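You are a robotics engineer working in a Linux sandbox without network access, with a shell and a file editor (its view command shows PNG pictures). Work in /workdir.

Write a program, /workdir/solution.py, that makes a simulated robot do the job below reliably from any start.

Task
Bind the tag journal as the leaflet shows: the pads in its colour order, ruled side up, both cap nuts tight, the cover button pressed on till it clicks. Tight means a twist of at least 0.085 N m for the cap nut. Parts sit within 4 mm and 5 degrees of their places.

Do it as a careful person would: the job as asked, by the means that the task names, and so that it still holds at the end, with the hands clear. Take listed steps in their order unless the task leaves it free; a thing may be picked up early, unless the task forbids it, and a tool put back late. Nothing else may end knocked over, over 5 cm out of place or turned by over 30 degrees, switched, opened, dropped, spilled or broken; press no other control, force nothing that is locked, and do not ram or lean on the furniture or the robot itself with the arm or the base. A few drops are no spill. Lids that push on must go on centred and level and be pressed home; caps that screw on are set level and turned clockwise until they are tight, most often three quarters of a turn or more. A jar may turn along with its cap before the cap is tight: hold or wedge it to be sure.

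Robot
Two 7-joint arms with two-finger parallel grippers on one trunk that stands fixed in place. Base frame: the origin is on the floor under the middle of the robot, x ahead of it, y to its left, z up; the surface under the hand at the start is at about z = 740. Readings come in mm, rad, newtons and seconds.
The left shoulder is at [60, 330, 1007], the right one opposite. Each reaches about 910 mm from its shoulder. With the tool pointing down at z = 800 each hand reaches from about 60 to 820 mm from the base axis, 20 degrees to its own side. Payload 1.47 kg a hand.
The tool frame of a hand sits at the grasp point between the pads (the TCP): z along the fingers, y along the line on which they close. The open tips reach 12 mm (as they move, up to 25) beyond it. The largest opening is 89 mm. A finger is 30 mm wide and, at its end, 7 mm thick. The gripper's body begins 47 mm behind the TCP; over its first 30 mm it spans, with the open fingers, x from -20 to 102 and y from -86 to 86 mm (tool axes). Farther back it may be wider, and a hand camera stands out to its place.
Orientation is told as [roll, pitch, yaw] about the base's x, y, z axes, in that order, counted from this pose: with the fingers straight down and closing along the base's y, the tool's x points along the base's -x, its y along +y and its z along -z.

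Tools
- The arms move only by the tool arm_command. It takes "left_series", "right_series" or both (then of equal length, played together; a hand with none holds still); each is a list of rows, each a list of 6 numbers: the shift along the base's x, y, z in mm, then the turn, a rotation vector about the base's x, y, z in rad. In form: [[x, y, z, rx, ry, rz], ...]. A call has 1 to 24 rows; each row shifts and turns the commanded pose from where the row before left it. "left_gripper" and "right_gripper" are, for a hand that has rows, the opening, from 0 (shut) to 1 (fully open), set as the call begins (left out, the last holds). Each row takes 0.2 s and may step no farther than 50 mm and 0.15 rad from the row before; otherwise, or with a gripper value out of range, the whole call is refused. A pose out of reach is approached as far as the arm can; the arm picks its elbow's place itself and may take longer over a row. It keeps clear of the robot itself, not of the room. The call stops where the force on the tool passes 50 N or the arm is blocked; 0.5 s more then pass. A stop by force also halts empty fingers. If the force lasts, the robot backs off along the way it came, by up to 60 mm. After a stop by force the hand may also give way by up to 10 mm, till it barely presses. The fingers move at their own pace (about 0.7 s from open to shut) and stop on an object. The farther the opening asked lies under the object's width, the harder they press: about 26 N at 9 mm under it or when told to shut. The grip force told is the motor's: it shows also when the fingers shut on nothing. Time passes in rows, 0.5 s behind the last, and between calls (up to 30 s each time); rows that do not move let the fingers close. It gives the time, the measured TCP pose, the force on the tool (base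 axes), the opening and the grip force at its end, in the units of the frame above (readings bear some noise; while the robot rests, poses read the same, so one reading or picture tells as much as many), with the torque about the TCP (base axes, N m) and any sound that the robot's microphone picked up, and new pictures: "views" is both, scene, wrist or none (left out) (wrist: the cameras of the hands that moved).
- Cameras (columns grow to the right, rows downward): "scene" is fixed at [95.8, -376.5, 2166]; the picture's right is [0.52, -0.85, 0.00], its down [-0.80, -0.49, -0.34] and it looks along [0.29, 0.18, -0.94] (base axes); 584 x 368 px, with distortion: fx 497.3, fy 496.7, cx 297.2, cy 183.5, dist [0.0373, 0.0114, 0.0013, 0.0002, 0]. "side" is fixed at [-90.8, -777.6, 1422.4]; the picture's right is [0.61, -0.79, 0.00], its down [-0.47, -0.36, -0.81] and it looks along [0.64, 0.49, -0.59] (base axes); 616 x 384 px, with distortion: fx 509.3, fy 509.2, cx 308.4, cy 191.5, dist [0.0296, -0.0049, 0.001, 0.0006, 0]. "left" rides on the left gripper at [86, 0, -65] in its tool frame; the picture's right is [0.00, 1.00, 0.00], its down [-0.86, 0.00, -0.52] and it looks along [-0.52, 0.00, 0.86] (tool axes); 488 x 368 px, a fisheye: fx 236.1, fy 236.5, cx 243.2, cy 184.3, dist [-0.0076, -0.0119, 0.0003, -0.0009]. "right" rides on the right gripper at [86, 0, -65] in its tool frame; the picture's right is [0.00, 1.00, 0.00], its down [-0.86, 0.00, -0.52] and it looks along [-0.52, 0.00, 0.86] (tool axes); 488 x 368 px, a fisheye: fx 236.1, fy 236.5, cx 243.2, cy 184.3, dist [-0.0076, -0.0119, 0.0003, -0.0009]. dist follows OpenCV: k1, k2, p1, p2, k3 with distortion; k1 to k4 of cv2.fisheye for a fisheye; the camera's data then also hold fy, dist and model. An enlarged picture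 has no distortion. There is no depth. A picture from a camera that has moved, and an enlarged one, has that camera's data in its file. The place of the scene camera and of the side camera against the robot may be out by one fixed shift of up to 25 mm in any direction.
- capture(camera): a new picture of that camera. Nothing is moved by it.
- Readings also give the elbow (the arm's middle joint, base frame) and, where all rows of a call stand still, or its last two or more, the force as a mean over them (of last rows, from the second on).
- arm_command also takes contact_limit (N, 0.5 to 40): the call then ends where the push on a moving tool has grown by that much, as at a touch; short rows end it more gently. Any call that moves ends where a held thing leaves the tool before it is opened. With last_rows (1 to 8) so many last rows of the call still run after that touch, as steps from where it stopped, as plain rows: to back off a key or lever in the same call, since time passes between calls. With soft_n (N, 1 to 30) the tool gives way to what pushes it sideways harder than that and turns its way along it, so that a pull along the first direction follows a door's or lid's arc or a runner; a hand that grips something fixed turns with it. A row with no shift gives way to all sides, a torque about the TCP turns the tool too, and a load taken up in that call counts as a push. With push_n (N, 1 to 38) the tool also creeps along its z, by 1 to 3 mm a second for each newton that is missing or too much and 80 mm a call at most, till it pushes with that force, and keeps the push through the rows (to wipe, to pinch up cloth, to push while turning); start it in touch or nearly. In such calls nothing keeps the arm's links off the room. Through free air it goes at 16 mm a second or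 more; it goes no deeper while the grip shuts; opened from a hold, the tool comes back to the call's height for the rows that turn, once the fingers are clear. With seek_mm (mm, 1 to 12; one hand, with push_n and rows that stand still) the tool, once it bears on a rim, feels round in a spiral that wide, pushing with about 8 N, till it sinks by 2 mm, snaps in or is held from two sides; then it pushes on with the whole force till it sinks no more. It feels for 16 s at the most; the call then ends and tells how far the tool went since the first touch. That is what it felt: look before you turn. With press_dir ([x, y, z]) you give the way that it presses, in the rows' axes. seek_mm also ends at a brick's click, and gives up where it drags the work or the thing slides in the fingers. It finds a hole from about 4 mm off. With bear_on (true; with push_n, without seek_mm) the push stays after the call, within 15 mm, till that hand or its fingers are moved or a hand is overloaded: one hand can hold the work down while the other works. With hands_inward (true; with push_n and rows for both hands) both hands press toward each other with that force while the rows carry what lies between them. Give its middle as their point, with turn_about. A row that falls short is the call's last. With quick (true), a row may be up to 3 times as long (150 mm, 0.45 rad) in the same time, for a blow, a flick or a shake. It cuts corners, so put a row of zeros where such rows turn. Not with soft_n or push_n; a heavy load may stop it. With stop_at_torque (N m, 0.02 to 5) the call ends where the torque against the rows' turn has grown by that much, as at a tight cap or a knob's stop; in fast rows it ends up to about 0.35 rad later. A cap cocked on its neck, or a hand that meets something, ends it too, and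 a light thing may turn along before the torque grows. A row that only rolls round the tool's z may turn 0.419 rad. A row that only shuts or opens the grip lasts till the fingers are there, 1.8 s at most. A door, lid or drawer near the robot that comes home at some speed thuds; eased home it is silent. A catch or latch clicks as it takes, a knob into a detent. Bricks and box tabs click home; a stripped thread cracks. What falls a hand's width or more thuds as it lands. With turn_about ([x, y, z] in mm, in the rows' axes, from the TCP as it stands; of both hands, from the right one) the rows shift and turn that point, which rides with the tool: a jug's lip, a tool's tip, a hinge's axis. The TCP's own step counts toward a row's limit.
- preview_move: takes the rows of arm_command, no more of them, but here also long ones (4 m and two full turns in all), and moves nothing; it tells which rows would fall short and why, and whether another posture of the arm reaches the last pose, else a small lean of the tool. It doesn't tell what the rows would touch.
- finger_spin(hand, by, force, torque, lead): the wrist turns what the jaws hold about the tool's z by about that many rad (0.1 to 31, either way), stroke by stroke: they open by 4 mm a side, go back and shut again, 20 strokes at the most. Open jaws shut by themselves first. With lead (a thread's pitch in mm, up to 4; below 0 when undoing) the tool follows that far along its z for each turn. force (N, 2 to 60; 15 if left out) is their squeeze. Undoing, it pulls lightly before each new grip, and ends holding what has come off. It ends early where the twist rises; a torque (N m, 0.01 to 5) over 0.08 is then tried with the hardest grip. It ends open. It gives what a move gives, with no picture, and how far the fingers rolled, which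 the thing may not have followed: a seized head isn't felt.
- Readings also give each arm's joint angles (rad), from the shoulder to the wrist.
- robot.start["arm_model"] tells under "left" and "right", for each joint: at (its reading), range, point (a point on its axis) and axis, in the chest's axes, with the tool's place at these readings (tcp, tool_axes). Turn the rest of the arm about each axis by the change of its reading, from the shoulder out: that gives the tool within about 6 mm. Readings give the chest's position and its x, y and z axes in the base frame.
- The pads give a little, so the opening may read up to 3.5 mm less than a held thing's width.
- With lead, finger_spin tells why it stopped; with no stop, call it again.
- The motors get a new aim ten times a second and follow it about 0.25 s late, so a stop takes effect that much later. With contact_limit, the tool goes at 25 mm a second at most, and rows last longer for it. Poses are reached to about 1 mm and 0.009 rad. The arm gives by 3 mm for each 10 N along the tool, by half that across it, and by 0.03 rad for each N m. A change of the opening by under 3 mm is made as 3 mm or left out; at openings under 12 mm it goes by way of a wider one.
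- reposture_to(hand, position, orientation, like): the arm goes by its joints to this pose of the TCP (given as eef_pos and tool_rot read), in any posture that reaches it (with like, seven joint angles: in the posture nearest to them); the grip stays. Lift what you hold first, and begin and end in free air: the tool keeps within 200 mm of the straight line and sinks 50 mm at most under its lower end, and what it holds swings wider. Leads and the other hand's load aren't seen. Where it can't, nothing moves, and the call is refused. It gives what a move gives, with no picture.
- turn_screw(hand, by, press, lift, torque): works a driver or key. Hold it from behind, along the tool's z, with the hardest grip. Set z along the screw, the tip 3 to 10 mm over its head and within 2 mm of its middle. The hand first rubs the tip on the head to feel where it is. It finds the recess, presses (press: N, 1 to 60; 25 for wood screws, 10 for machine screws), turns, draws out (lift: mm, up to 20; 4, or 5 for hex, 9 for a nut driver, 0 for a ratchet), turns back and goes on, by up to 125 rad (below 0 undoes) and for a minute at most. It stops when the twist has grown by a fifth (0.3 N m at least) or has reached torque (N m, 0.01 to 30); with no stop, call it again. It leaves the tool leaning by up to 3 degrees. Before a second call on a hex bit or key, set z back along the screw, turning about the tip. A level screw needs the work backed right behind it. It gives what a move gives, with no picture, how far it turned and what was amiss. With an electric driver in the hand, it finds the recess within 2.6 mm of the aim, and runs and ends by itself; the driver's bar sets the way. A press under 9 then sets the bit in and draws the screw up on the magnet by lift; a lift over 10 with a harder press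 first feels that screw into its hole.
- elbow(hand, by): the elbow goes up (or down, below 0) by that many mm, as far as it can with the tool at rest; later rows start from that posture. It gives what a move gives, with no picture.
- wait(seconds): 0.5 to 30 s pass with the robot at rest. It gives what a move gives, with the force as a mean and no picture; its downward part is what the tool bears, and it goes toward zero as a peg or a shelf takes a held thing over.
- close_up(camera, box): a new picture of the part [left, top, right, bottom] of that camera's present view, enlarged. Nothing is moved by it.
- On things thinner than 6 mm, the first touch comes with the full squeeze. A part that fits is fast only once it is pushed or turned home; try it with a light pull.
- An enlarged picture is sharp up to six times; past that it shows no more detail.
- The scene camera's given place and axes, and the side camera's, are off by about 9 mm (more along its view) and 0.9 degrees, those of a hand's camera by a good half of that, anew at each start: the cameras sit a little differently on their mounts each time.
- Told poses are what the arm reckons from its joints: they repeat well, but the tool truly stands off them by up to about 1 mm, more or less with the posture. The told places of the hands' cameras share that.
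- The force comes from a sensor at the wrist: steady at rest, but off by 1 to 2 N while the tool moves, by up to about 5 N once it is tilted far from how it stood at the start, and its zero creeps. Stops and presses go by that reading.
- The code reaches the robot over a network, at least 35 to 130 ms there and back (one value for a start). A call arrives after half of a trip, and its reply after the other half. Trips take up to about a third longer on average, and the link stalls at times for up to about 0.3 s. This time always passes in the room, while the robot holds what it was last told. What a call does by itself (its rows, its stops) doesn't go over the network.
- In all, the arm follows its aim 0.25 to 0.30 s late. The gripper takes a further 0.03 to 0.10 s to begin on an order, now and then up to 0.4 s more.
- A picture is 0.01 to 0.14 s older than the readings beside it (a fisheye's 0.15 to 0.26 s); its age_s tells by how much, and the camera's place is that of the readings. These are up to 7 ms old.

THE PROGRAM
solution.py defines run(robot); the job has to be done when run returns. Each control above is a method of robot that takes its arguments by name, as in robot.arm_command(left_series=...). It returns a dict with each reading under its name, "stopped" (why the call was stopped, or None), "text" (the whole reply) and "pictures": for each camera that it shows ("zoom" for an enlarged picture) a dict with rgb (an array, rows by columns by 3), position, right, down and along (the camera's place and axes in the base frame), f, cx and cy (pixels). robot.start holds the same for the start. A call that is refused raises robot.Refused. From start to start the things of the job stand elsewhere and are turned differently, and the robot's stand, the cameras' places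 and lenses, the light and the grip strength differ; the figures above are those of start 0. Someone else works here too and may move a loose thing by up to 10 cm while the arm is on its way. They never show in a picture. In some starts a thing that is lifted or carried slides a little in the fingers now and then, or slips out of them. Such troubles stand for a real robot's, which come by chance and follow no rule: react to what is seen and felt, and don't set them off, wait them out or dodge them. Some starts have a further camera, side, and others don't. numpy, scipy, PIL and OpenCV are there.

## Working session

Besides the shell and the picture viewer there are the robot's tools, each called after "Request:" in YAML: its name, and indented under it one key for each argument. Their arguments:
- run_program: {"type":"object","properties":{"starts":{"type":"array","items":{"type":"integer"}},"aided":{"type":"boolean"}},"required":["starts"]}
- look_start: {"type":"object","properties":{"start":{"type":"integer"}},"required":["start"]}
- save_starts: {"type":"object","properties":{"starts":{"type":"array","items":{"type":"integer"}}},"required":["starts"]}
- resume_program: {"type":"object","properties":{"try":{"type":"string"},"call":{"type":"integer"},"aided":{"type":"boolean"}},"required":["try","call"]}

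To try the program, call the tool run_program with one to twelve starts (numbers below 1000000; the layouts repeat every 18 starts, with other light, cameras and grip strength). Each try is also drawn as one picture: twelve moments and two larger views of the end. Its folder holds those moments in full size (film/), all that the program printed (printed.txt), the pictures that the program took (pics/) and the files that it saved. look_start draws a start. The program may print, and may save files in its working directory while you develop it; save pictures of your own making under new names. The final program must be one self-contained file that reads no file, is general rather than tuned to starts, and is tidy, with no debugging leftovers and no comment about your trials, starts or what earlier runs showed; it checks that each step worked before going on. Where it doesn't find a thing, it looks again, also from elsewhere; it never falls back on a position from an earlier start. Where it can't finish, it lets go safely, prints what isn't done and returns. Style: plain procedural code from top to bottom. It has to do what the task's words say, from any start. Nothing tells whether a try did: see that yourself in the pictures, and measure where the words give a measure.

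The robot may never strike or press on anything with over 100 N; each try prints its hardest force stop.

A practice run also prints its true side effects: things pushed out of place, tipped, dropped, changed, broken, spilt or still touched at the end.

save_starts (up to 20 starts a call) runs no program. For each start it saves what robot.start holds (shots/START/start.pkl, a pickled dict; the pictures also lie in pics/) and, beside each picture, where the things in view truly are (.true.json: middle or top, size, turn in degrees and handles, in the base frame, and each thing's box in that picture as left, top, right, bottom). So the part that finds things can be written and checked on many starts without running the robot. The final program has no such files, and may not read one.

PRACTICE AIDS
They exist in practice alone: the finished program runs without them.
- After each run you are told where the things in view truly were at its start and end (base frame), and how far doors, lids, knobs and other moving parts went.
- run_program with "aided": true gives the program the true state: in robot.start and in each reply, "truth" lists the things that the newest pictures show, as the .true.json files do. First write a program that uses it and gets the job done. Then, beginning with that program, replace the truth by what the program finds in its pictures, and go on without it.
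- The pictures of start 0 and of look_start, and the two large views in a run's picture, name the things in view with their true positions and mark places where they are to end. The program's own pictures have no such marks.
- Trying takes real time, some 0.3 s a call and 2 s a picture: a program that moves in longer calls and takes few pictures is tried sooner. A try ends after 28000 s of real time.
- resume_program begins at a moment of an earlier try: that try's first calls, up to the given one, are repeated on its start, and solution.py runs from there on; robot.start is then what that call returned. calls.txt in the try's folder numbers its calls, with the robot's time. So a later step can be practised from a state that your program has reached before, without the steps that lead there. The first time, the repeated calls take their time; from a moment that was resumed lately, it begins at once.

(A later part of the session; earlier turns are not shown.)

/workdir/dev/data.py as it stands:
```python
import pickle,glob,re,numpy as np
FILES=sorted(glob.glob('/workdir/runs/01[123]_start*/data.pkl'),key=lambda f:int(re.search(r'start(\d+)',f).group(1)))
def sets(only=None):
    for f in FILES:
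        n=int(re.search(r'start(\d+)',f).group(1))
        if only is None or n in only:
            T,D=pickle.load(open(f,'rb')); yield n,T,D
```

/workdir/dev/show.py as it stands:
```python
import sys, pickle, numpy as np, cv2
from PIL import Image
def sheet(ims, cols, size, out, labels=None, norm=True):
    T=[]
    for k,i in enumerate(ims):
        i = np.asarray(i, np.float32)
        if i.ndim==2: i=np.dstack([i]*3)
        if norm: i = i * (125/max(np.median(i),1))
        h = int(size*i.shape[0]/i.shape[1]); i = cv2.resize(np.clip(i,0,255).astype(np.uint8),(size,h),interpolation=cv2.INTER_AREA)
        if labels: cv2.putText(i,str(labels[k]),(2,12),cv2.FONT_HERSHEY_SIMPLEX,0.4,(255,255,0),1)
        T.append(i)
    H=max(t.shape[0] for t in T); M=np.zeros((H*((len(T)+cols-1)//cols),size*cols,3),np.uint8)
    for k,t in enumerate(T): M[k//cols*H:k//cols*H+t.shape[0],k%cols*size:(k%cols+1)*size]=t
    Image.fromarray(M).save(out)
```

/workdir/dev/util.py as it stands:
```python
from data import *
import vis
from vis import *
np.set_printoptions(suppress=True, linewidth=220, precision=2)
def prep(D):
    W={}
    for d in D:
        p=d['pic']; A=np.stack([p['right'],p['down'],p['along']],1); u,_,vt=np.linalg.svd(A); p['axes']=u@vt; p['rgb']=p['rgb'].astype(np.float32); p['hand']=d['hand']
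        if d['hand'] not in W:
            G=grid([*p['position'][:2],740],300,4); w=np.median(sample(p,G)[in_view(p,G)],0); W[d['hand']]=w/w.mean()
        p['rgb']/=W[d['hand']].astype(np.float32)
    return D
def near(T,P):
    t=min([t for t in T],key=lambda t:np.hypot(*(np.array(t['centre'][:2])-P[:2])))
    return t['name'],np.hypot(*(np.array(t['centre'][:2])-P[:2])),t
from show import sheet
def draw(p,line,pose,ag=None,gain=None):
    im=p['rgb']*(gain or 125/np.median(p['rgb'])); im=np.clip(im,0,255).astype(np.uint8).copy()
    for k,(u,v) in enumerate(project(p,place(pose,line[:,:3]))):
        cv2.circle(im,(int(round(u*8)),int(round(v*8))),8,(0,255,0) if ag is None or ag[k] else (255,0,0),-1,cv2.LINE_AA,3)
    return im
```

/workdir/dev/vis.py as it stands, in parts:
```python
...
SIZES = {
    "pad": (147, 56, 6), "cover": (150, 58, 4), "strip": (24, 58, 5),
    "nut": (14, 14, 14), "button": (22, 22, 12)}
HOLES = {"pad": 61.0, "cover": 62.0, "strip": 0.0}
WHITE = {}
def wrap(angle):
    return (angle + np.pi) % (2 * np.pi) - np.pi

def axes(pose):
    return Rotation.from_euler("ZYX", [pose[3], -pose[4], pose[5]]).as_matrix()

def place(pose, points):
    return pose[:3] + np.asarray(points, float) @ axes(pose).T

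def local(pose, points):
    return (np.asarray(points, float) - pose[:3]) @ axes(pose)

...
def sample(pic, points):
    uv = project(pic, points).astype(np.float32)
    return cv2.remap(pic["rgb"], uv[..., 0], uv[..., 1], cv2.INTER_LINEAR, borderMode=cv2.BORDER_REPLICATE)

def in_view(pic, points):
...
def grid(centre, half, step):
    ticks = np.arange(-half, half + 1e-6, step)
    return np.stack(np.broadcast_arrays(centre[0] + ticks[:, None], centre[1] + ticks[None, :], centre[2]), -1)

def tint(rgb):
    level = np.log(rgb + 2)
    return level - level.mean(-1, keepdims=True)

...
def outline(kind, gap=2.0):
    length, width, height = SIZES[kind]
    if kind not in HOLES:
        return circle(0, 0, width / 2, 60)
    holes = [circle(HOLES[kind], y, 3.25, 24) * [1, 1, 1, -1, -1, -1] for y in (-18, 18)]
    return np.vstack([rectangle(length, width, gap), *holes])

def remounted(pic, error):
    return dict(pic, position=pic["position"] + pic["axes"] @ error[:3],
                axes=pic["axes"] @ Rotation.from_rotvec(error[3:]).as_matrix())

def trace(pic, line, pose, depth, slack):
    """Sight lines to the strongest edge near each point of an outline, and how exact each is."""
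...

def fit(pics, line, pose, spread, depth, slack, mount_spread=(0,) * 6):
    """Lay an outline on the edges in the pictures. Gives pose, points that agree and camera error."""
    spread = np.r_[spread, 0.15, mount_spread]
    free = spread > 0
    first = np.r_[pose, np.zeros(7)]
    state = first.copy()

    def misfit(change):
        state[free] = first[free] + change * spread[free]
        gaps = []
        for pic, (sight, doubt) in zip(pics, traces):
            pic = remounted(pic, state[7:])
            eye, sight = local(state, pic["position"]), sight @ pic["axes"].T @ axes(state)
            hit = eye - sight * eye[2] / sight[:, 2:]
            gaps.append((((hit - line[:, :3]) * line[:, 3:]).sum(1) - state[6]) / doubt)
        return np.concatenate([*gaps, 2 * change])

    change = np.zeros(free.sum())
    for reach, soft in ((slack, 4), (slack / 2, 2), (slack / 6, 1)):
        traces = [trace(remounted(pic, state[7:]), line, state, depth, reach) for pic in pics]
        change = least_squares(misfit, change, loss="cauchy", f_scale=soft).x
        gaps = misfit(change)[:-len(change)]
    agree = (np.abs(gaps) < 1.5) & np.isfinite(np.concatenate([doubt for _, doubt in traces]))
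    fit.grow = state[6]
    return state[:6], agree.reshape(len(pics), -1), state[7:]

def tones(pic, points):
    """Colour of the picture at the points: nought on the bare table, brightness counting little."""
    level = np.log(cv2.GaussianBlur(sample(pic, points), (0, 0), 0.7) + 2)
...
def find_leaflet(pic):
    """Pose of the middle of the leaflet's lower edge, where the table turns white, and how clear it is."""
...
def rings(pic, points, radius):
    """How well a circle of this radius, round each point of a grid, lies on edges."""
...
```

```bash
cd /workdir/dev && cat >> vis.py <<'E'

RED, BRASS, BLACK = np.array([0.32, -0.45, -0.38]), np.array([0.36, 0.11, -0.65]), np.array([-0.2, -0.26, -0.29])
def tones(pic, points):
    level = np.log(sample(pic, points) + 2)
    light = level.mean(-1, keepdims=True)
    grey = np.exp(-((level - light) ** 2).sum(-1) / 0.01) * in_view(pic, points) + 1e-9
    level -= np.median(light[grey >= np.percentile(grey, 90) / 2])
    return level - 0.75 * level.mean(-1, keepdims=True)

def candidates(pic, kind, colour, centre, half):
    """Scores and rough poses of what looks like such a part, on the level plane through centre."""
    length, width, _ = SIZES[kind]
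    step = min(length, width) / 14
    points = grid(centre, half, step)
    tone, headings = tones(pic, points), [0]
    if kind == "button":
        plain = cv2.blur(np.linalg.norm(tone, axis=-1), (9, 9)) < 0.22
        scores = [rings(pic, points, width / 2) * plain * in_view(pic, points)]
    else:
        leeway = 0.35 if kind == "nut" else 0.13 + 0.1 * np.linalg.norm(colour)
        alike = np.exp(-(np.linalg.norm(tone - colour, axis=-1) / leeway) ** 4) * in_view(pic, points)
        offsets = grid([0, 0, 0], step * (int(np.hypot(length, width) / 2 / step) + 5), step)
        headings = [0] if kind == "nut" else np.radians(np.arange(-90, 90, 3))
        scores = []
        for heading in headings:
            x, y, _ = np.moveaxis(np.abs(local(np.r_[0, 0, 0, heading, 0, 0], offsets)), -1, 0)
            out = (np.hypot(x, y) - width / 2 if kind == "nut" else np.maximum(x - length / 2, y - width / 2)) / step
            inside, band = np.clip(0.5 - out, 0, 1), np.clip(1.5 - np.abs(out - (4 if kind == "nut" else 2)), 0, 1)
            scores.append(fftconvolve(alike, inside / inside.sum() - 2 * band / band.sum(), "same"))
    best, which = np.max(scores, 0), np.argmax(scores, 0)
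    peaks = (best == cv2.dilate(best, np.ones((15, 15)))) & (best > 0.3)
    return [(score, np.r_[point, headings[k], 0, 0]) for score, point, k in zip(best[peaks], points[peaks], which[peaks])]

def read(p,q):
    face=np.r_[q[:4],np.radians(60),0]
    along,across=np.meshgrid(np.arange(-14,15,2.0),np.arange(-3,3.1,2))
    swatch=np.stack([0.7*along+0.7*across,-0.7*along+0.7*across,0*along],-1).reshape(-1,3)
    middles=np.array([[232-88*(k//5),165-81*(k%5),0] for k in range(1,8)])
    best=None
    for shift in grid([0,0,0],24,2).reshape(-1,3):
        P=place(face,middles[:,None]+swatch+shift)
        t=tint(sample(p,P)); c=np.median(t,1)
        s=np.linalg.norm(c,axis=1).sum()-np.linalg.norm(t-c[:,None],axis=2).mean(1).sum()
        if best is None or s>best[0]: best=(s,shift,c,P)
    s,shift,c,P=best
    ink=np.median(np.log(sample(p,P)+2),1)
    paper=np.median(np.log(sample(p,place(face,middles[:,None]+shift+0.4*swatch+[16,20,0]))+2),1)
    level=ink-paper
    return level
E
cat > t8.py <<'E'
from util import *
A=[];Rl={}
for n,T,D in sets():
    prep(D); q,s5=find_leaflet(D[5]['pic']); l=read(D[6]['pic'],q); A.append(np.c_[l.mean(1),l-l.mean(1,keepdims=True)])
    for d in D[:6]:
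        p=d['pic']; G=grid([*p['position'][:2],756],260,2); tn=tones(p,G); sv=in_view(p,G)
        for k,t in enumerate(T):
            P=np.r_[t['centre'][:2],756]-[15*(t['name']=='cover board'),0,0]; m=(np.linalg.norm(G-P,axis=-1)<5)&sv
            if m.sum()>8: c=np.median(tn[m],0); Rl.setdefault(k if k<7 else t['name'],[]).append(np.r_[c.mean()*4,c-c.mean()])
print(np.median(A,0),np.std(A,0),sep='\n')
for k,v in Rl.items(): print(k,np.median(v,0),np.std(v,0))
E
python t8.py
```

```text
[[-0.25  0.11  0.04 -0.15]
 [-0.87 -0.1   0.23 -0.13]
 [-0.49  0.27 -0.19 -0.08]
 [-0.83 -0.35 -0.02  0.38]
 [-0.65  0.45  0.25 -0.7 ]
 [-0.74  0.04 -0.27  0.23]
 [-0.81  0.6   0.04 -0.64]]
[[0.01 0.01 0.   0.01]
 [0.02 0.01 0.   0.01]
 [0.02 0.   0.   0.  ]
 [0.02 0.01 0.   0.01]
 [0.02 0.01 0.01 0.02]
 [0.01 0.   0.   0.01]
 [0.02 0.01 0.01 0.02]]
0 [ 0.3   0.08  0.04 -0.12] [0.04 0.01 0.01 0.01]
2 [ 0.15  0.24 -0.19 -0.05] [0.08 0.01 0.01 0.01]
3 [-0.24 -0.38 -0.02  0.4 ] [0.04 0.01 0.   0.01]
6 [-0.21  0.59  0.08 -0.67] [0.08 0.01 0.01 0.02]
paper rest [-0.49 -0.   -0.    0.  ] [0.16 0.01 0.01 0.01]
binding strip [-0.96  0.05 -0.01 -0.03] [0.11 0.02 0.01 0.02]
fittings board [-0.81  0.25 -0.03 -0.22] [0.33 0.06 0.01 0.05]
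1 [-0.21 -0.11  0.22 -0.11] [0.08 0.01 0.01 0.01]
4 [-0.05  0.44  0.26 -0.7 ] [0.06 0.01 0.01 0.01]
5 [-0.1   0.02 -0.28  0.25] [0.08 0.01 0.01 0.01]
cover board [-0.65  0.47 -0.27 -0.2 ] [0.07 0.02 0.01 0.01]
cap nut [-0.21  0.31  0.11 -0.42] [0.25 0.14 0.06 0.2 ]
back board [-0.76  0.51 -0.3  -0.22] [0.09 0.03 0.02 0.02]
cover button [ 0.09  0.   -0.    0.  ] [0.25 0.02 0.01 0.02]
leaflet [ 0.39  0.02 -0.01 -0.02] [0.23 0.01 0.01 0.01]
```

```bash
cd /workdir/dev && cat > t7.py <<'E'
from util import *
import time
G={};B={};rank={}
for n,T,D in sets():
    prep(D); t0=time.time()
    q,s5=find_leaflet(D[5]['pic']); l=read(D[6]['pic'],q); PAD=l-0.75*l.mean(1,keepdims=True)+0.15
    lf=[t for t in T if t['name']=='leaflet'][0]; LP=np.r_[lf['centre'],np.radians(lf['yaw']+90),0,0]
    want=[('pad',PAD[k],[T[k]]) for k in range(7)]+[('cover',RED,[t for t in T if t['name'] in('cover board','back board')]),('strip',BLACK,[t for t in T if t['name']=='binding strip']),('nut',BRASS,[t for t in T if t['name']=='cap nut']),('button',None,[t for t in T if t['name']=='cover button'])]
    for kind,col,ts in want:
        hit={}
        for d in D:
            if d['tag']!='survey': continue
            p=d['pic']
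            for s,q in candidates(p,kind,col,[*p['position'][:2],756 if kind in HOLES else 748],260):
                l=local(LP,q[:3])
                if l[0]>-105 and abs(l[1])<215 or not(300<q[0]<930 and -780<q[1]<380): continue
                nm,dist,t=near(ts,q)
                if dist<28: hit.setdefault(ts.index(t),[]).append((s,dist,abs(wrap(2*(q[3]-np.radians(t['yaw']+90)))/2)))
                else: B.setdefault(kind,[]).append((round(s,2),n,near(T,q)[0],round(near(T,q)[1]),q[[0,1]]))
        for i,t in enumerate(ts):
            if i not in hit: print('MISS',n,kind,t['centre'])
            else: G.setdefault(kind,[]).append(max(hit[i]))
print(time.time()-t0)
for k in G: print(k,np.percentile(G[k],[0,5,50,95,100],axis=0).T, 'false',len(B.get(k,[])))
for k in B:
    for b in sorted(B[k],key=lambda b:-b[0])[:8]: print(k,b)
E
time python t7.py
```

```text
MISS 1 strip [715.0, 280.0, 756.0]
MISS 16 strip [663.0, 189.0, 756.0]
3.530947685241699
pad [[ 0.72  0.83  0.93  0.96  0.97]
 [ 0.64  1.63  4.9  10.53 17.65]
 [ 0.    0.    0.02  0.03  0.03]] false 45
cover [[ 0.69  0.72  0.79  0.87  0.9 ]
 [ 0.29  1.44  4.61  9.94 11.8 ]
 [ 0.    0.    0.    0.05  0.05]] false 55
strip [[ 0.34  0.41  0.76  0.85  0.87]
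 [ 0.7   2.04  4.86  9.44 13.7 ]
 [ 0.    0.    0.02  0.08  0.1 ]] false 186
nut [[ 0.65  0.67  0.79  0.88  0.92]
 [ 0.45  1.03  4.12 10.44 10.97]
 [ 0.09  0.15  0.92  1.41  1.57]] false 151
button [[ 0.5   0.51  0.67  0.75  0.76]
 [ 0.74  1.3   4.34  9.43 11.33]
 [ 0.17  0.21  0.86  1.36  1.36]] false 442
cover (np.float64(0.7), 6, 'back board', 28, array([ 586.69, -199.9 ]))
cover (np.float64(0.6), 5, 'cover board', 32, array([ 621.99, -595.17]))
cover (np.float64(0.53), 11, 'back board', 47, array([ 611.36, -191.51]))
cover (np.float64(0.52), 3, 'back board', 59, array([ 624.09, -199.6 ]))
cover (np.float64(0.51), 0, 'back board', 41, array([ 606.21, -153.23]))
cover (np.float64(0.51), 10, 'back board', 58, array([ 622.69, -149.49]))
cover (np.float64(0.51), 11, 'cover board', 42, array([ 614.4 , -503.43]))
cover (np.float64(0.51), 15, 'back board', 32, array([ 597.23, -199.9 ]))
strip (np.float64(0.55), 9, 'paper rest', 15, array([ 547.29, -449.61]))
strip (np.float64(0.51), 16, 'paper rest', 12, array([ 515.93, -414.01]))
strip (np.float64(0.47), 1, 'paper rest', 22, array([ 597.21, -375.39]))
strip (np.float64(0.47), 11, 'paper pad', 51, array([561.4 ,   4.26]))
strip (np.float64(0.47), 16, 'paper pad', 40, array([ 526.21, -326.59]))
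strip (np.float64(0.46), 2, 'paper pad', 43, array([ 558.89, -644.21]))
strip (np.float64(0.44), 11, 'paper pad', 43, array([ 575.43, -369.54]))
strip (np.float64(0.43), 4, 'paper pad', 40, array([ 543.46, -380.94]))
nut (np.float64(0.86), 12, 'paper pad', 70, array([548.9,  34.5]))
nut (np.float64(0.71), 77, 'back board', 70, array([ 555.6, -213.6]))
nut (np.float64(0.68), 7, 'paper pad', 69, array([547. ,  33.8]))
nut (np.float64(0.62), 77, 'back board', 71, array([ 553.6, -286.6]))
nut (np.float64(0.58), 25, 'paper pad', 73, array([550.4,  35.9]))
nut (np.float64(0.54), 2, 'back board', 70, array([ 670. , -342.6]))
nut (np.float64(0.52), 1, 'cover button', 81, array([ 660.5, -109.1]))
nut (np.float64(0.51), 8, 'back board', 89, array([ 476., -103.]))
button (np.float64(0.52), 16, 'cover board', 20, array([ 518.21, -454.01]))
button (np.float64(0.51), 0, 'cover board', 22, array([ 481.3 , -493.07]))
button (np.float64(0.51), 17, 'cover board', 23, array([ 452.99, -464.49]))
button (np.float64(0.5), 17, 'cover board', 18, array([ 459.27, -488.06]))
button (np.float64(0.49), 2, 'cover board', 17, array([ 553.84, -609.63]))
button (np.float64(0.49), 9, 'cover board', 19, array([ 572.71, -478.33]))
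button (np.float64(0.49), 12, 'cover board', 21, array([ 517.41, -509.56]))
button (np.float64(0.49), 15, 'cover board', 19, array([ 485.61, -496.99]))
pad (np.float64(0.72), 50, 'paper pad', 31, array([ 604.1, -343.7]))
pad (np.float64(0.71), 68, 'paper pad', 32, array([ 603.7, -344.1]))
pad (np.float64(0.68), 14, 'paper pad', 29, array([ 620.2, -434. ]))
pad (np.float64(0.67), 50, 'paper pad', 31, array([ 616.4, -425.2]))
pad (np.float64(0.65), 50, 'paper pad', 30, array([588.3, 146.7]))
pad (np.float64(0.64), 68, 'paper pad', 31, array([ 616.3, -429.7]))
pad (np.float64(0.54), 11, 'paper pad', 39, array([ 600.4, -590. ]))
pad (np.float64(0.51), 6, 'paper pad', 44, array([596.7,  65.3]))
real	1m28.244s
user	1m22.526s
sys	0m6.249s
```

```bash
cd /workdir/dev && cat > t9.py <<'E'
from util import *
ims=[];lab=[]
for n,T,D in sets():
    prep(D); t=[t for t in T if t['name']=='binding strip'][0]; P=np.r_[t['centre'][:2],756]
    p=D[1]['pic']; G=grid([*p['position'][:2],756],260,24/14); tn=tones(p,G)
    c=max([(s,q) for s,q in candidates(p,'strip',BLACK,[*p['position'][:2],756],260) if np.linalg.norm(q[:3]-P)<25]+[(0,np.r_[P,0,0,0])],key=lambda x:x[0])
    m=np.linalg.norm(G-c[1][:3],axis=-1)<7; v=np.median(tn[m],0)
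    i,j=np.unravel_index(np.linalg.norm(G-P,axis=-1).argmin(),m.shape)
    print(n,round(c[0],2),round(v.mean()*4,2),v-v.mean(), in_view(p,P))
    if c[0]<0.6:
        ims.append(sample(p,G)[i-35:i+35,j-35:j+35]*1.5*in_view(p,G)[i-35:i+35,j-35:j+35,None]); lab.append(n)
        ims.append(np.exp(-(np.linalg.norm(tn-BLACK,axis=-1)/0.174)**4)[i-35:i+35,j-35:j+35]*255); lab.append(n)
sheet(ims,8,200,'../tmp/m.png',lab,norm=False)
E
python t9.py
```

```text
0 0.77 -1.04 [ 0.05 -0.   -0.05] True
1 0 -0.94 [ 0.03 -0.01 -0.02] True
2 0.45 -0.9 [ 0.03 -0.01 -0.02] True
3 0.37 -0.95 [ 0.05 -0.01 -0.04] True
4 0 -0.79 [ 0.02 -0.   -0.02] True
5 0.43 -0.93 [ 0.03 -0.   -0.03] True
6 0.78 -1.05 [ 0.05 -0.01 -0.04] True
7 0.35 -0.9 [ 0.05 -0.01 -0.03] True
8 0.67 -0.96 [ 0.04 -0.02 -0.02] True
9 0.81 -1.04 [ 0.07 -0.02 -0.05] True
10 0.4 -0.91 [ 0.04 -0.01 -0.02] True
11 0.82 -1.13 [ 0.07 -0.01 -0.06] True
12 0 -0.91 [ 0.05 -0.   -0.05] False
13 0.61 -0.96 [ 0.04  0.   -0.04] True
14 0.77 -1.08 [ 0.07 -0.02 -0.05] True
15 0.42 -0.87 [ 0.03  0.   -0.03] True
16 0 -0.88 [ 0.02  0.   -0.02] True
17 0.43 -0.93 [ 0.05 -0.02 -0.03] True
25 0.34 -0.86 [ 0.03  0.   -0.03] True
30 0 -0.9 [ 0.04 -0.02 -0.02] False
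33 0.32 -0.9 [ 0.02 -0.   -0.02] True
50 0.84 -1.05 [ 0.07 -0.01 -0.06] True
68 0.77 -1.05 [ 0.05 -0.01 -0.05] True
77 0.53 -0.99 [ 0.04 -0.01 -0.04] True
94 0 -0.78 [ 0.03 -0.01 -0.02] True
103 0.67 -1.01 [ 0.04 -0.   -0.03] True
```

View /workdir/tmp/m.png

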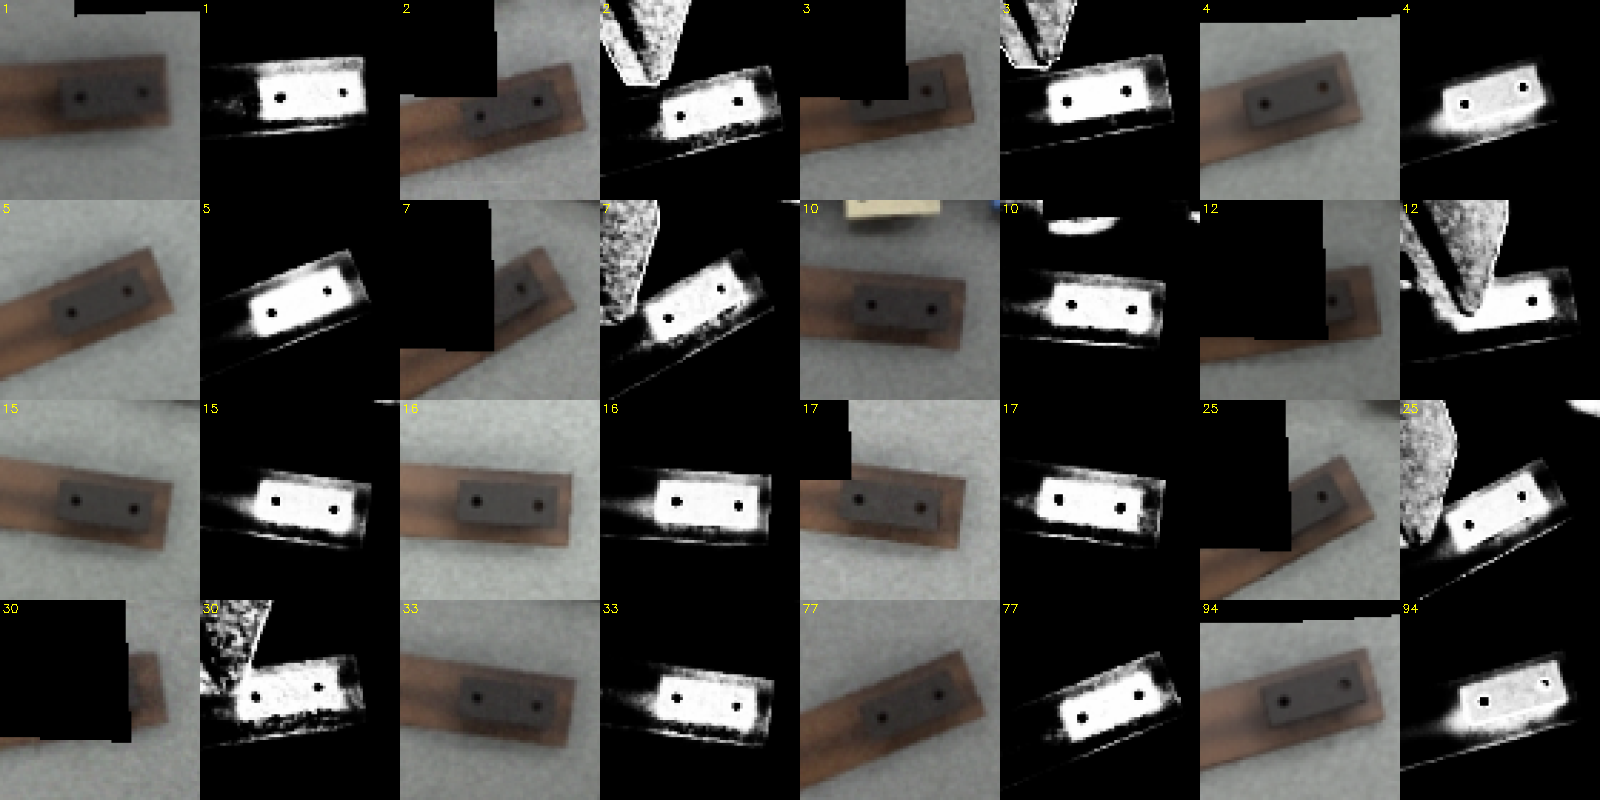

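```bash
cd /workdir/dev && python - <<'E'
s=open('vis.py').read()
s=s.replace('leeway = 0.35 if kind == "nut" else 0.13 + 0.1 * np.linalg.norm(colour)','leeway = {"nut": 0.35, "strip": 0.12}.get(kind, 0.17)')
s=s.replace('inside / inside.sum() - 2 * band / band.sum()','inside / inside.sum() - (1 + (kind == "nut")) * band / band.sum()')
s=s.replace('np.array([-0.2, -0.26, -0.29])','np.array([-0.2, -0.25, -0.27])')
open('vis.py','w').write(s)
E
python t7.py | head -16; cat > t10.py <<'E'
from util import *
import time,pickle
CAL={}
line=outline('pad')
for n,T,D in sets():
    prep(D); t0=time.time()
    q,s5=find_leaflet(D[5]['pic']); l=read(D[6]['pic'],q); PAD=l-0.75*l.mean(1,keepdims=True)+0.15
    for H in('left','right'):
        cal=[d for d in D if d['tag']=='cal' and d['hand']==H]; t=cal[0]['thing']; k=T.index(t); a=np.radians(t['yaw']+90)
        pics=[d['pic'] for d in cal]
        s,q=max(candidates(pics[0],'pad',PAD[k],[*t['centre'][:2],758],130),key=lambda c:c[0])
        q,ag,_=fit(pics[:1],line,q,[5,5,10,.1,.03,.03],6,10)
        q,ag,e=fit(pics,line,q,[10,10,10,.05,.003,.003],6,18,[5,5,5,.01,.01,.01])
        q,ag,e2=fit([remounted(p,e) for p in pics],line,q,[10,10,10,.05,.003,.003],6,3,[5,5,5,.01,.01,.01])
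        e=e+e2; CAL[n,H]=e
        print(n,H,round(s,2),q[:3]-np.r_[t['centre'][:2],760],(q[3:]-[a,0,0])*1000,ag.mean(1),e[:3],e[3:]*1000,round(fit.grow,2))
pickle.dump(CAL,open('../tmp/CAL.pkl','wb'))
E
time python t10.py
```

```text
3.285877227783203
pad [[ 0.72  0.82  0.93  0.97  0.97]
 [ 0.64  1.63  4.9  10.53 17.65]
 [ 0.    0.    0.02  0.03  0.03]] false 43
cover [[ 0.65  0.69  0.77  0.86  0.89]
 [ 0.29  1.44  4.84 10.37 23.19]
 [ 0.    0.    0.    0.05  0.05]] false 38
strip [[ 0.55  0.6   0.8   0.85  0.86]
 [ 1.08  1.99  4.25 10.23 13.7 ]
 [ 0.    0.    0.02  0.05  0.05]] false 76
nut [[ 0.65  0.67  0.79  0.88  0.92]
 [ 0.45  1.03  4.12 10.44 10.97]
 [ 0.09  0.15  0.92  1.41  1.57]] false 151
button [[ 0.5   0.51  0.67  0.75  0.76]
 [ 0.74  1.3   4.34  9.43 11.33]
 [ 0.17  0.21  0.86  1.36  1.36]] false 442
0 left 0.88 [-0.01  0.51 -7.16] [ 6.01 -8.26 -1.92] [1.   0.93 0.92 0.98] [ 0.89  0.87 -1.57] [-0.88 -4.02 -5.51] -0.04
0 right 0.96 [0.85 0.76 1.14] [ -4.96  -9.69 -12.37] [0.96 0.96 0.98 0.95] [-2.76  2.23  2.61] [ 6.9  -4.62 -0.  ] -0.01
1 left 0.89 [-0.02 -0.71 11.43] [15.79 -4.77 -4.99] [1.   0.82 0.83 0.96] [4.11 3.73 1.16] [11.8  -8.47 -0.19] 0.19
1 right 0.82 [ 0.39 -0.36 11.69] [ 0.99 -8.02  3.13] [0.93 0.94 0.98 0.93] [ 2.39  3.18 -0.17] [-7.88 -1.2  -0.06] 0.03
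2 left 0.9 [ 0.38  1.01 -5.63] [-1.85 -4.86 -4.2 ] [0.93 1.   1.   0.98] [ 2.81  1.67 -1.26] [-3.42 -4.87 -2.59] -0.01
2 right 0.96 [0.42 1.04 4.76] [-19.37 -11.43  -3.59] [0.99 0.98 0.96 0.93] [-3.59 -0.05 -1.93] [-0.18 10.34  8.97] 0.08
3 left 0.91 [ 0.05 -0.33 -3.93] [ 0.31 -7.55 -7.14] [0.99 0.98 1.   0.95] [ 1.29 -0.31  2.22] [ 9.16 -4.44 -0.32] -0.02
3 right 0.94 [-0.47  0.29  2.39] [ 0.91 -7.25 -4.28] [0.94 0.98 0.94 0.93] [0.62 8.59 0.26] [-3.14 -7.62  0.96] 0.05
4 left 0.88 [ 0.01 -0.27 -0.05] [134.58  -6.96   1.24] [0.98 0.95 1.   1.  ] [-2.2  -0.56  0.78] [   4.67   29.08 -123.84] 0.04
4 right 0.95 [-0.15  0.11  6.81] [-8.74 -9.39 -2.95] [0.98 0.93 0.94 0.93] [ 0.06  5.8  -0.5 ] [ 4.82 -5.77 -1.29] 0.0
5 left 0.9 [0.35 0.22 0.18] [-10.4   -4.65   0.44] [0.93 0.97 0.9  0.95] [-3.27 -0.17 -2.28] [-0.64  3.67  3.64] 0.05
5 right 0.94 [0.7  1.35 3.55] [472.42  -4.38  -4.34] [0.93 0.98 0.94 0.95] [-6.21  0.82  0.97] [  -6.39  118.35 -454.47] -0.05
6 left 0.94 [-0.07 -0.27 -9.84] [ 6.55 -7.11  5.83] [0.95 0.93 1.   0.95] [-4.09 -0.43  8.9 ] [-2.96  6.47 -2.65] 0.09
6 right 0.92 [ 0.08  0.37 -5.4 ] [-212.58  -11.09    7.64] [0.97 0.96 0.96 0.95] [-1.43 -1.94 -0.47] [  0.43 -47.56 208.11] -0.01
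7 left 0.93 [0.07 0.38 3.44] [13.41 -9.44 -1.49] [1.   1.   0.95 0.98] [-0.47  1.42 -2.17] [-2.2   0.03  0.03] -0.0
7 right 0.94 [ 0.82 -0.27  6.89] [-1.6  -5.23 -3.86] [0.93 0.96 0.95 0.95] [-3.    2.37  0.75] [-0.69  3.4   0.46] 0.1
8 left 0.89 [-0.    0.33 -7.75] [-2.93 -8.31 -2.44] [0.98 0.94 0.96 0.98] [-3.91 -3.71 -3.18] [ 5.1  -5.79  0.64] 0.08
8 right 0.93 [0.33 0.3  2.76] [  6.96 -13.33   0.29] [0.93 0.95 0.98 0.88] [0.52 3.55 3.57] [  1.23 -13.21  -1.85] 0.08
9 left 0.86 [ 0.44 -0.28 15.1 ] [ 8.21 -6.26  2.4 ] [1.   0.96 1.   0.98] [ -5.14   2.93 -26.91] [1.38 0.91 1.25] 0.01
9 right 0.92 [ 0.48 -0.71 11.43] [ -3.24 -11.77 -11.02] [0.98 0.95 0.96 0.93] [-0.45 -1.5  -4.65] [10.04 -2.59  3.73] -0.01
10 left 0.93 [ 1.59  0.88 -1.2 ] [-164.34   -7.34   -1.8 ] [0.9  0.96 0.96 0.95] [ 1.3   0.9  -0.41] [ -4.21 -49.94 155.8 ] -0.0
10 right 0.89 [ 0.75  0.39 14.73] [ 8.68 -8.68  6.5 ] [0.91 0.98 0.98 0.98] [ -0.71   4.63 -20.88] [-2.02 10.5  -1.47] -0.02
11 left 0.93 [  2.21  -0.83 331.87] [11.55 -0.17  7.41] [0.98 0.88 0.81 0.97] [  -2.02   79.27 -323.72] [13.53 16.21 -3.09] -0.03
11 right 0.93 [ 0.39 -0.56 -0.09] [ -7.9   -9.37 -10.89] [0.95 0.96 1.   0.99] [ 3.51  5.   -1.65] [-3.92  3.97  0.02] -0.06
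12 left 0.96 [ 0.26 -0.33  2.44] [-0.21 -5.7  -0.36] [1.   0.94 0.99 0.95] [ 2.42  2.56 -0.79] [-2.72 -0.45  0.12] 0.01
12 right 0.95 [  1.44  -0.31 -87.37] [-263.9    -6.36    3.64] [0.92 0.89 0.97 0.94] [ -0.96 -24.03  86.6 ] [ -6.6  -69.45 258.41] 0.06
13 left 0.88 [ 0.12 -0.28 -8.26] [-4.14 -5.55 -0.4 ] [0.94 0.96 0.96 0.94] [ 3.16 -2.23  2.26] [-4.15 -8.09 -0.41] 0.07
13 right 0.91 [0.12 0.6  0.57] [-2.09 -9.43  0.82] [0.98 0.98 0.94 0.93] [0.36 6.97 0.02] [-4.65  4.99 -0.52] 0.04
14 left 0.85 [-0.99 -0.64 -8.46] [-15.72  -9.26  -7.37] [0.94 1.   0.97 0.97] [-1.25  2.41  0.02] [-4.16 -8.51 -3.1 ] -0.0
14 right 0.9 [-0.67 -0.08 -6.42] [ 2.18 -9.36 -5.73] [0.93 0.93 0.97 0.95] [-9.67 -2.87 -0.65] [ 5.11  6.94 -1.34] 0.02
15 left 0.91 [ 0.85 -0.39 -6.5 ] [-10.19  -6.69  -7.64] [1.   0.99 0.95 0.96] [ 1.52 -0.56 -1.67] [ 2.67 -1.54 -0.34] 0.0
15 right 0.94 [ 0.64  0.14 52.1 ] [-7.5  -8.9  -9.66] [0.96 0.95 0.96 0.94] [ -1.6   12.64 -55.25] [ 3.33 -1.05 -0.29] -0.03
16 left 0.88 [ -0.08   0.51 -41.94] [-15.28  -5.18  -5.55] [0.98 1.   0.97 1.  ] [ 0.56 -9.39 49.87] [-2.77 -2.74  0.14] -0.06
16 right 0.94 [0.8  0.08 0.34] [12.94 -9.39 -0.17] [0.99 0.95 0.96 0.95] [ 3.96 -0.14 -0.81] [10.58 -1.06  1.99] 0.05
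17 left 0.94 [ 0.81 -0.8   7.56] [-18.54  -8.22  -4.28] [1.   0.99 0.97 0.98] [-2.68  7.25 -0.13] [ 7.51 -6.85  0.86] -0.07
17 right 0.89 [ 0.44  0.03 -4.78] [ 8.72 -5.55 -1.56] [0.98 0.95 1.   1.  ] [2.05 2.25 1.44] [13.76  3.62  0.73] 0.05
25 left 0.91 [ 0.58 -0.22 -2.44] [ -6.35 -10.38  -0.23] [1.   0.99 0.96 0.98] [-2.73  5.26 -1.84] [ 0.71 -3.45  0.34] -0.05
25 right 0.92 [ -1.01   0.82 135.36] [ -1.05 -10.44 -12.19] [1.   0.98 0.95 0.95] [  -4.07   34.89 -137.6 ] [ 8.87  1.31 -0.61] -0.06
30 left 0.95 [0.4  0.67 6.49] [ -6.7  -10.05  -6.69] [0.98 0.96 0.96 0.98] [-0.65  2.16  1.64] [  4.74 -12.49   0.62] 0.06
30 right 0.94 [0.65 0.97 5.73] [-0.66 -7.21 -2.96] [0.99 0.92 0.91 0.94] [-0.41  3.29  0.51] [ 6.24 -7.8   3.64] 0.0
33 left 0.93 [-0.26 -0.04 -0.69] [-2.86 -6.29 -4.74] [0.96 1.   0.95 0.98] [ 3.22  3.89 -2.6 ] [ 9.3   4.28 -0.65] 0.01
33 right 0.89 [-0.46 -0.19 11.46] [-50.39  -9.41   2.93] [0.96 0.96 0.96 0.95] [  0.76   5.77 -21.79] [-4.99 -5.04 43.98] 0.06
50 left 0.91 [-0.03  0.67 -2.77] [ 2.91 -3.73 -5.07] [0.93 0.93 0.91 0.9 ] [-1.28  2.29  2.15] [-2.61  6.11 -7.51] 0.05
50 right 0.94 [ 0.27 -0.24  1.63] [ 0.56 -9.07 -4.16] [0.93 0.98 0.98 0.96] [3.47 0.43 1.05] [ 2.6  -5.92 -3.09] -0.02
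68 left 0.94 [-0.84 -1.02  0.33] [-15.85  -6.31  -2.7 ] [0.93 0.94 0.94 0.95] [-0.22  2.23  1.91] [-9.48  2.47  2.52] 0.09
68 right 0.93 [-0.52 -0.49 -2.12] [  0.38 -11.43   0.26] [0.92 0.94 0.93 0.95] [ 0.7   3.44 -0.68] [-3.55 -8.28 -0.61] 0.13
77 left 0.93 [   0.22   -0.34 -126.05] [-3.02 -9.48  2.56] [0.98 0.92 0.9  0.96] [  5.56 -28.97 125.08] [-5.14 -5.6   2.92] 0.04
77 right 0.95 [0.22 1.03 4.9 ] [ -6.31 -11.92  -5.33] [0.95 0.97 0.92 0.95] [-0.49 -0.43 -0.18] [6.49 2.34 0.37] 0.01
94 left 0.85 [  0.1    1.58 -86.15] [-0.34 -5.34 -3.67] [0.98 0.95 1.   0.95] [  4.43 -19.76  97.65] [-1.95  1.02 -0.82] 0.01
94 right 0.92 [-0.71 -0.44 -1.45] [  5.18 -11.67  -1.82] [0.93 0.92 0.99 0.93] [-0.43 -1.19 -2.15] [-11.75   4.07   2.34] 0.05
103 left 0.95 [  0.67   1.69 -26.6 ] [-10.54  -6.68  -7.05] [0.96 0.99 0.92 0.91] [-2.5  -2.81 32.22] [  7.08 -11.32   6.03] -0.07
103 right 0.94 [ 0.52  0.8  40.56] [-188.87   -7.73    5.48] [0.95 0.96 0.96 0.95] [ -1.32   8.54 -40.68] [  7.89 -39.2  189.79] 0.02
real	0m21.013s
user	0m31.146s
sys	0m0.343s
```

```bash
cd /workdir/dev && python - <<'E'
s=open('vis.py').read()
a=s.index('def fit('); b=s.index('def tones(')
s=s[:a]+'''def fit(pics, line, pose, spread, depth, slack, mount_spread=(0,) * 6):
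    """Lay an outline on the edges in the pictures. Gives pose, points that agree and camera error."""
    spread = np.r_[spread, 0.1, mount_spread]
    free = spread > 0
    first = np.r_[pose, np.zeros(7)]
    state = first.copy()

    def misfit(change, soft):
        state[free] = first[free] + change * spread[free]
        gaps = []
        for pic, (sight, doubt) in zip(pics, traces):
            pic = remounted(pic, state[7:])
            eye, sight = local(state, pic["position"]), sight @ pic["axes"].T @ axes(state)
            hit = eye - sight * eye[2] / sight[:, 2:]
            gaps.append((((hit - line[:, :3]) * line[:, 3:]).sum(1) - state[6]) / doubt)
        gaps = np.concatenate(gaps)
        return np.r_[np.sign(gaps) * soft * np.sqrt(np.log1p((gaps / soft) ** 2)), 2 * change]

    change = np.zeros(free.sum())
    for reach, soft in ((slack, 4), (slack / 2, 2), (slack / 5, 1), (slack / 8, 1)):
        traces = [trace(remounted(pic, state[7:]), line, state, depth, reach) for pic in pics]
        change = least_squares(misfit, change, args=[soft]).x
        gaps = misfit(change, 100)[:-len(change)]
    agree = (np.abs(gaps) < 1.5) & np.isfinite(np.concatenate([doubt for _, doubt in traces]))
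    fit.grow = state[6]; fit.gaps = gaps * np.concatenate([np.minimum(doubt,9) for _, doubt in traces])
    return state[:6], agree.reshape(len(pics), -1), state[7:]

'''+s[b:]
open('vis.py','w').write(s)
E
cat > t10.py <<'E'
from util import *
import time,pickle
CAL={}
line=outline('pad'); O=[]; HG=[]
for n,T,D in sets():
    prep(D); t0=time.time()
    q,s5=find_leaflet(D[5]['pic']); l=read(D[6]['pic'],q); PAD=l-0.75*l.mean(1,keepdims=True)+0.15
    for H in('left','right'):
        cal=[d for d in D if d['tag']=='cal' and d['hand']==H]; t=cal[0]['thing']; k=T.index(t); a=np.radians(t['yaw']+90)
        pics=[d['pic'] for d in cal]
        s,q=max(candidates(pics[0],'pad',PAD[k],[*t['centre'][:2],758],130),key=lambda c:c[0])
        q[2]=760
        q,ag,e=fit(pics,line,q,[10,10,.3,.05,.01,.01],6,18,[5,5,5,.01,.01,.01])
        CAL[n,H]=e
        O.append(np.r_[q[:3]-np.r_[t['centre'][:2],760],(q[3:]-[a,0,0])*1000,ag.mean(1),e[:3],e[3:]*1000,fit.grow])
        g=fit.gaps.reshape(4,-1)[:,-48:]; N=line[-48:,3:5]
        HG.append([np.linalg.lstsq(np.c_[N[i:i+24],np.ones(24)],np.clip(np.median(g[:,i:i+24],0),-1,1),rcond=None)[0] for i in (0,24)])
        if n==0: print(np.median(g,0))
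print(np.percentile(O,[0,10,50,90,100],axis=0)); print(np.median(HG,0))
pickle.dump(CAL,open('../tmp/CAL.pkl','wb'))
E
time python t10.py
```

```text
[-0.34 -0.28 -0.22 -0.23 -0.04  0.08  0.21  0.27  0.33  0.33  0.34  0.4   0.41  0.41  0.35  0.29  0.29  0.17  0.11 -0.08 -0.14 -0.21 -0.27 -0.27 -0.27 -0.27 -0.34 -0.22 -0.16 -0.1   0.02  0.02  0.08  0.21  0.33  0.34
  0.34  0.34  0.34  0.29  0.29  0.17  0.11  0.05 -0.08 -0.14 -0.2  -0.27]
[-0.49 -0.49 -0.37 -0.24 -0.11  0.01  0.13  0.25  0.38  0.5   0.5   0.51  0.51  0.5   0.48  0.37  0.24  0.12 -0.01 -0.24 -0.37 -0.48 -0.48 -0.48 -0.49 -0.54 -0.49 -0.37 -0.24 -0.12 -0.05  0.01  0.13  0.31  0.38  0.49
  0.5   0.5   0.42  0.37  0.36  0.24  0.06 -0.01 -0.13 -0.37 -0.37 -0.49]
[[ -1.02  -1.03  -0.04 -19.26 -10.73  -6.43   0.9    0.79   0.77   0.88  -9.73  -4.3  -12.18 -11.42 -12.79  -5.02  -0.06]
 [ -0.56  -0.64  -0.03 -10.24  -9.54  -4.75   0.92   0.91   0.89   0.93  -3.56  -1.49  -7.87  -4.2   -8.06  -2.61  -0.05]
 [  0.21   0.06   0.    -1.12  -6.34  -1.72   0.95   0.95   0.95   0.96  -0.42   0.99  -0.49   0.12  -1.28   0.12   0.01]
 [  0.79   0.97   0.03   8.13  -3.65   1.51   1.     0.99   0.99   0.98   3.47   4.52   7.34   9.06   5.     2.57   0.07]
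 [  1.58   1.64   0.04  17.96  -0.61   5.13   1.     1.     1.     1.     5.25   7.95  14.11  13.48  10.38   8.8    0.16]]
[[ 0.46 -0.08  0.08]
 [ 0.42  0.07  0.03]]
real	0m19.548s
user	0m28.281s
sys	0m0.420s
```

```bash
cd /workdir/dev && sed -i 's/"pad": 61.0/"pad": 61.5/' vis.py && python t10.py | tail -7 && cat > t11.py <<'E'
from util import *
import time,pickle
CAL=pickle.load(open('../tmp/CAL.pkl','rb'))
O={};HG={};ims=[]
for n,T,D in sets():
    prep(D)
    q,s5=find_leaflet(D[5]['pic']); l=read(D[6]['pic'],q); PAD=l-0.75*l.mean(1,keepdims=True)+0.15
    for d in D:
        kind={'paper pad':'pad','cover board':'cover','binding strip':'strip','back board':'cover'}.get(d['tag'])
        if not kind: continue
        t=d['thing']; a=np.radians(t['yaw']+90); p=remounted(d['pic'],CAL[n,d['hand']]); line=outline(kind)
        col=PAD[T.index(t)] if kind=='pad' else RED if kind=='cover' else BLACK
        cs=candidates(p,kind,col,[*t['centre'][:2],758],130 if kind!='strip' else 60)
        s,q=max(cs,key=lambda c:c[0])
        res=[fit([p],line,q+[0,0,0,f,0,0],[5,5,10,.1,.1,.1],SIZES[kind][2],8 if kind!='strip' else 4) for f in (np.pi,0)]
        q,ag,_=res[1]
        O.setdefault(d['tag'],[]).append(np.r_[s,q[:3]-np.r_[t['centre'][:2],0],(q[3:]-[a,0,0])*1000,ag[0,:-48].mean(),ag[0,-48:].mean(),res[0][1][0,-48:].mean(),fit.grow])
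        g=fit.gaps[-48:]; N=line[-48:,3:5]
        HG.setdefault(d['tag'],[]).append([np.linalg.lstsq(np.c_[N[i:i+24],np.ones(24)],np.clip(g[i:i+24],-1.5,1.5),rcond=None)[0] for i in (0,24)])
        if ag.mean()<0.85 and d['tag']!='back board' or n<2 and d['tag']=='back board': ims.append(draw(p,line,q,ag[0]))
for k in O: print(k); print(np.percentile(O[k],[0,10,50,90,100],axis=0)); print(np.median(HG[k],0))
print(len(ims)); sheet(ims[:10],5,350,'../tmp/m.png',norm=False)
E
time python t11.py
```

```text
[[ -1.18  -1.05  -0.04 -19.77  -8.55  -7.41   0.91   0.78   0.75   0.96  -9.78  -4.35 -12.33 -12.25 -12.69  -6.59  -0.03]
 [ -0.67  -0.64  -0.03 -10.68  -5.8   -4.91   0.97   0.94   0.93   0.98  -3.75  -1.62  -8.04  -4.95  -8.07  -3.37  -0.02]
 [  0.04   0.09  -0.    -0.68  -2.85  -2.32   1.     1.     1.     1.    -0.43   0.94  -0.64  -0.13  -1.45   0.07   0.03]
 [  0.69   0.97   0.02   8.61  -0.31   0.51   1.     1.     1.     1.     3.43   4.45   7.23   9.1    5.6    3.21   0.1 ]
 [  1.43   1.6    0.04  17.54   1.22   2.81   1.     1.     1.     1.     5.17   7.93  13.98  13.77  10.89   9.49   0.17]]
[[ 0.1  -0.08  0.04]
 [ 0.08  0.07 -0.01]]
paper pad
[[  0.5   -0.68  -1.86 759.31 -18.1  -14.2   -9.96   0.84   1.     0.21  -0.01]
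 [  0.9   -0.54  -0.95 759.78 -11.55  -6.29  -7.2    1.     1.     0.31   0.01]
 [  0.92   0.11   0.05 760.18  -2.43  -2.91  -2.23   1.     1.     0.38   0.05]
 [  0.94   0.7    0.99 760.63   8.23  -0.01   2.39   1.     1.     0.46   0.12]
 [  0.95   2.25   1.37 762.03  17.46   5.59   6.78   1.     1.     0.58   0.14]]
[[ 0.09 -0.05  0.04]
 [ 0.06  0.07  0.02]]
binding strip
[[   0.49   -1.98   -2.07  756.93  -15.59 -156.87   -9.09    0.68    0.62    0.71   -0.13]
 [   0.65   -1.43   -1.33  758.19  -10.03 -116.57   -6.4     0.74    0.72    0.72   -0.1 ]
 [   0.82   -0.03    0.15  759.22   -1.89  -50.22    5.03    0.83    0.81    0.8    -0.07]
 [   0.88    0.81    0.99  760.16   13.38   74.47   15.93    0.94    0.88    0.88   -0.03]
 [   0.9     1.74    1.76  760.41   25.37  143.58   22.21    0.95    0.94    0.94   -0.01]]
[[ 0.09 -0.09  0.18]
 [ 0.02  0.1  -0.01]]
cover board
[[  0.68  -0.76  -1.15 756.91 -11.4  -10.99 -14.04   0.88   0.54   0.1   -0.04]
 [  0.76  -0.43  -0.84 757.33  -8.71  -5.67  -6.43   0.9    0.65   0.17  -0.04]
 [  0.78   0.4   -0.05 757.67  -1.26  -1.98  -2.24   0.94   0.72   0.25  -0.01]
 [  0.81   1.03   0.7  757.98   8.11   2.73   2.64   0.99   0.83   0.38   0.03]
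 [  0.82   1.61   1.05 758.98  10.18   5.8    7.62   1.     0.88   0.52   0.04]]
[[-0.35  0.31  0.43]
 [ 0.04  0.47  0.16]]
back board
[[  0.77  -0.86  -1.49 757.01 -20.62 -48.34 -24.75   0.56   0.25   0.15  -0.06]
 [  0.81  -0.38  -0.7  757.51 -13.81 -44.45 -18.98   0.56   0.39   0.16  -0.03]
 [  0.86   1.05   0.02 758.    -4.54 -34.05  -6.88   0.58   0.48   0.26  -0.01]
 [  0.9    1.65   0.57 758.24   2.35  -4.4    4.57   0.64   0.54   0.42   0.04]
 [  0.9    2.17   1.32 758.77   6.25   4.51  19.79   0.85   0.6    0.5    0.08]]
[[0.42 0.37 0.38]
 [0.21 0.64 0.33]]
21
real	0m21.893s
user	0m21.884s
sys	0m0.176s
```

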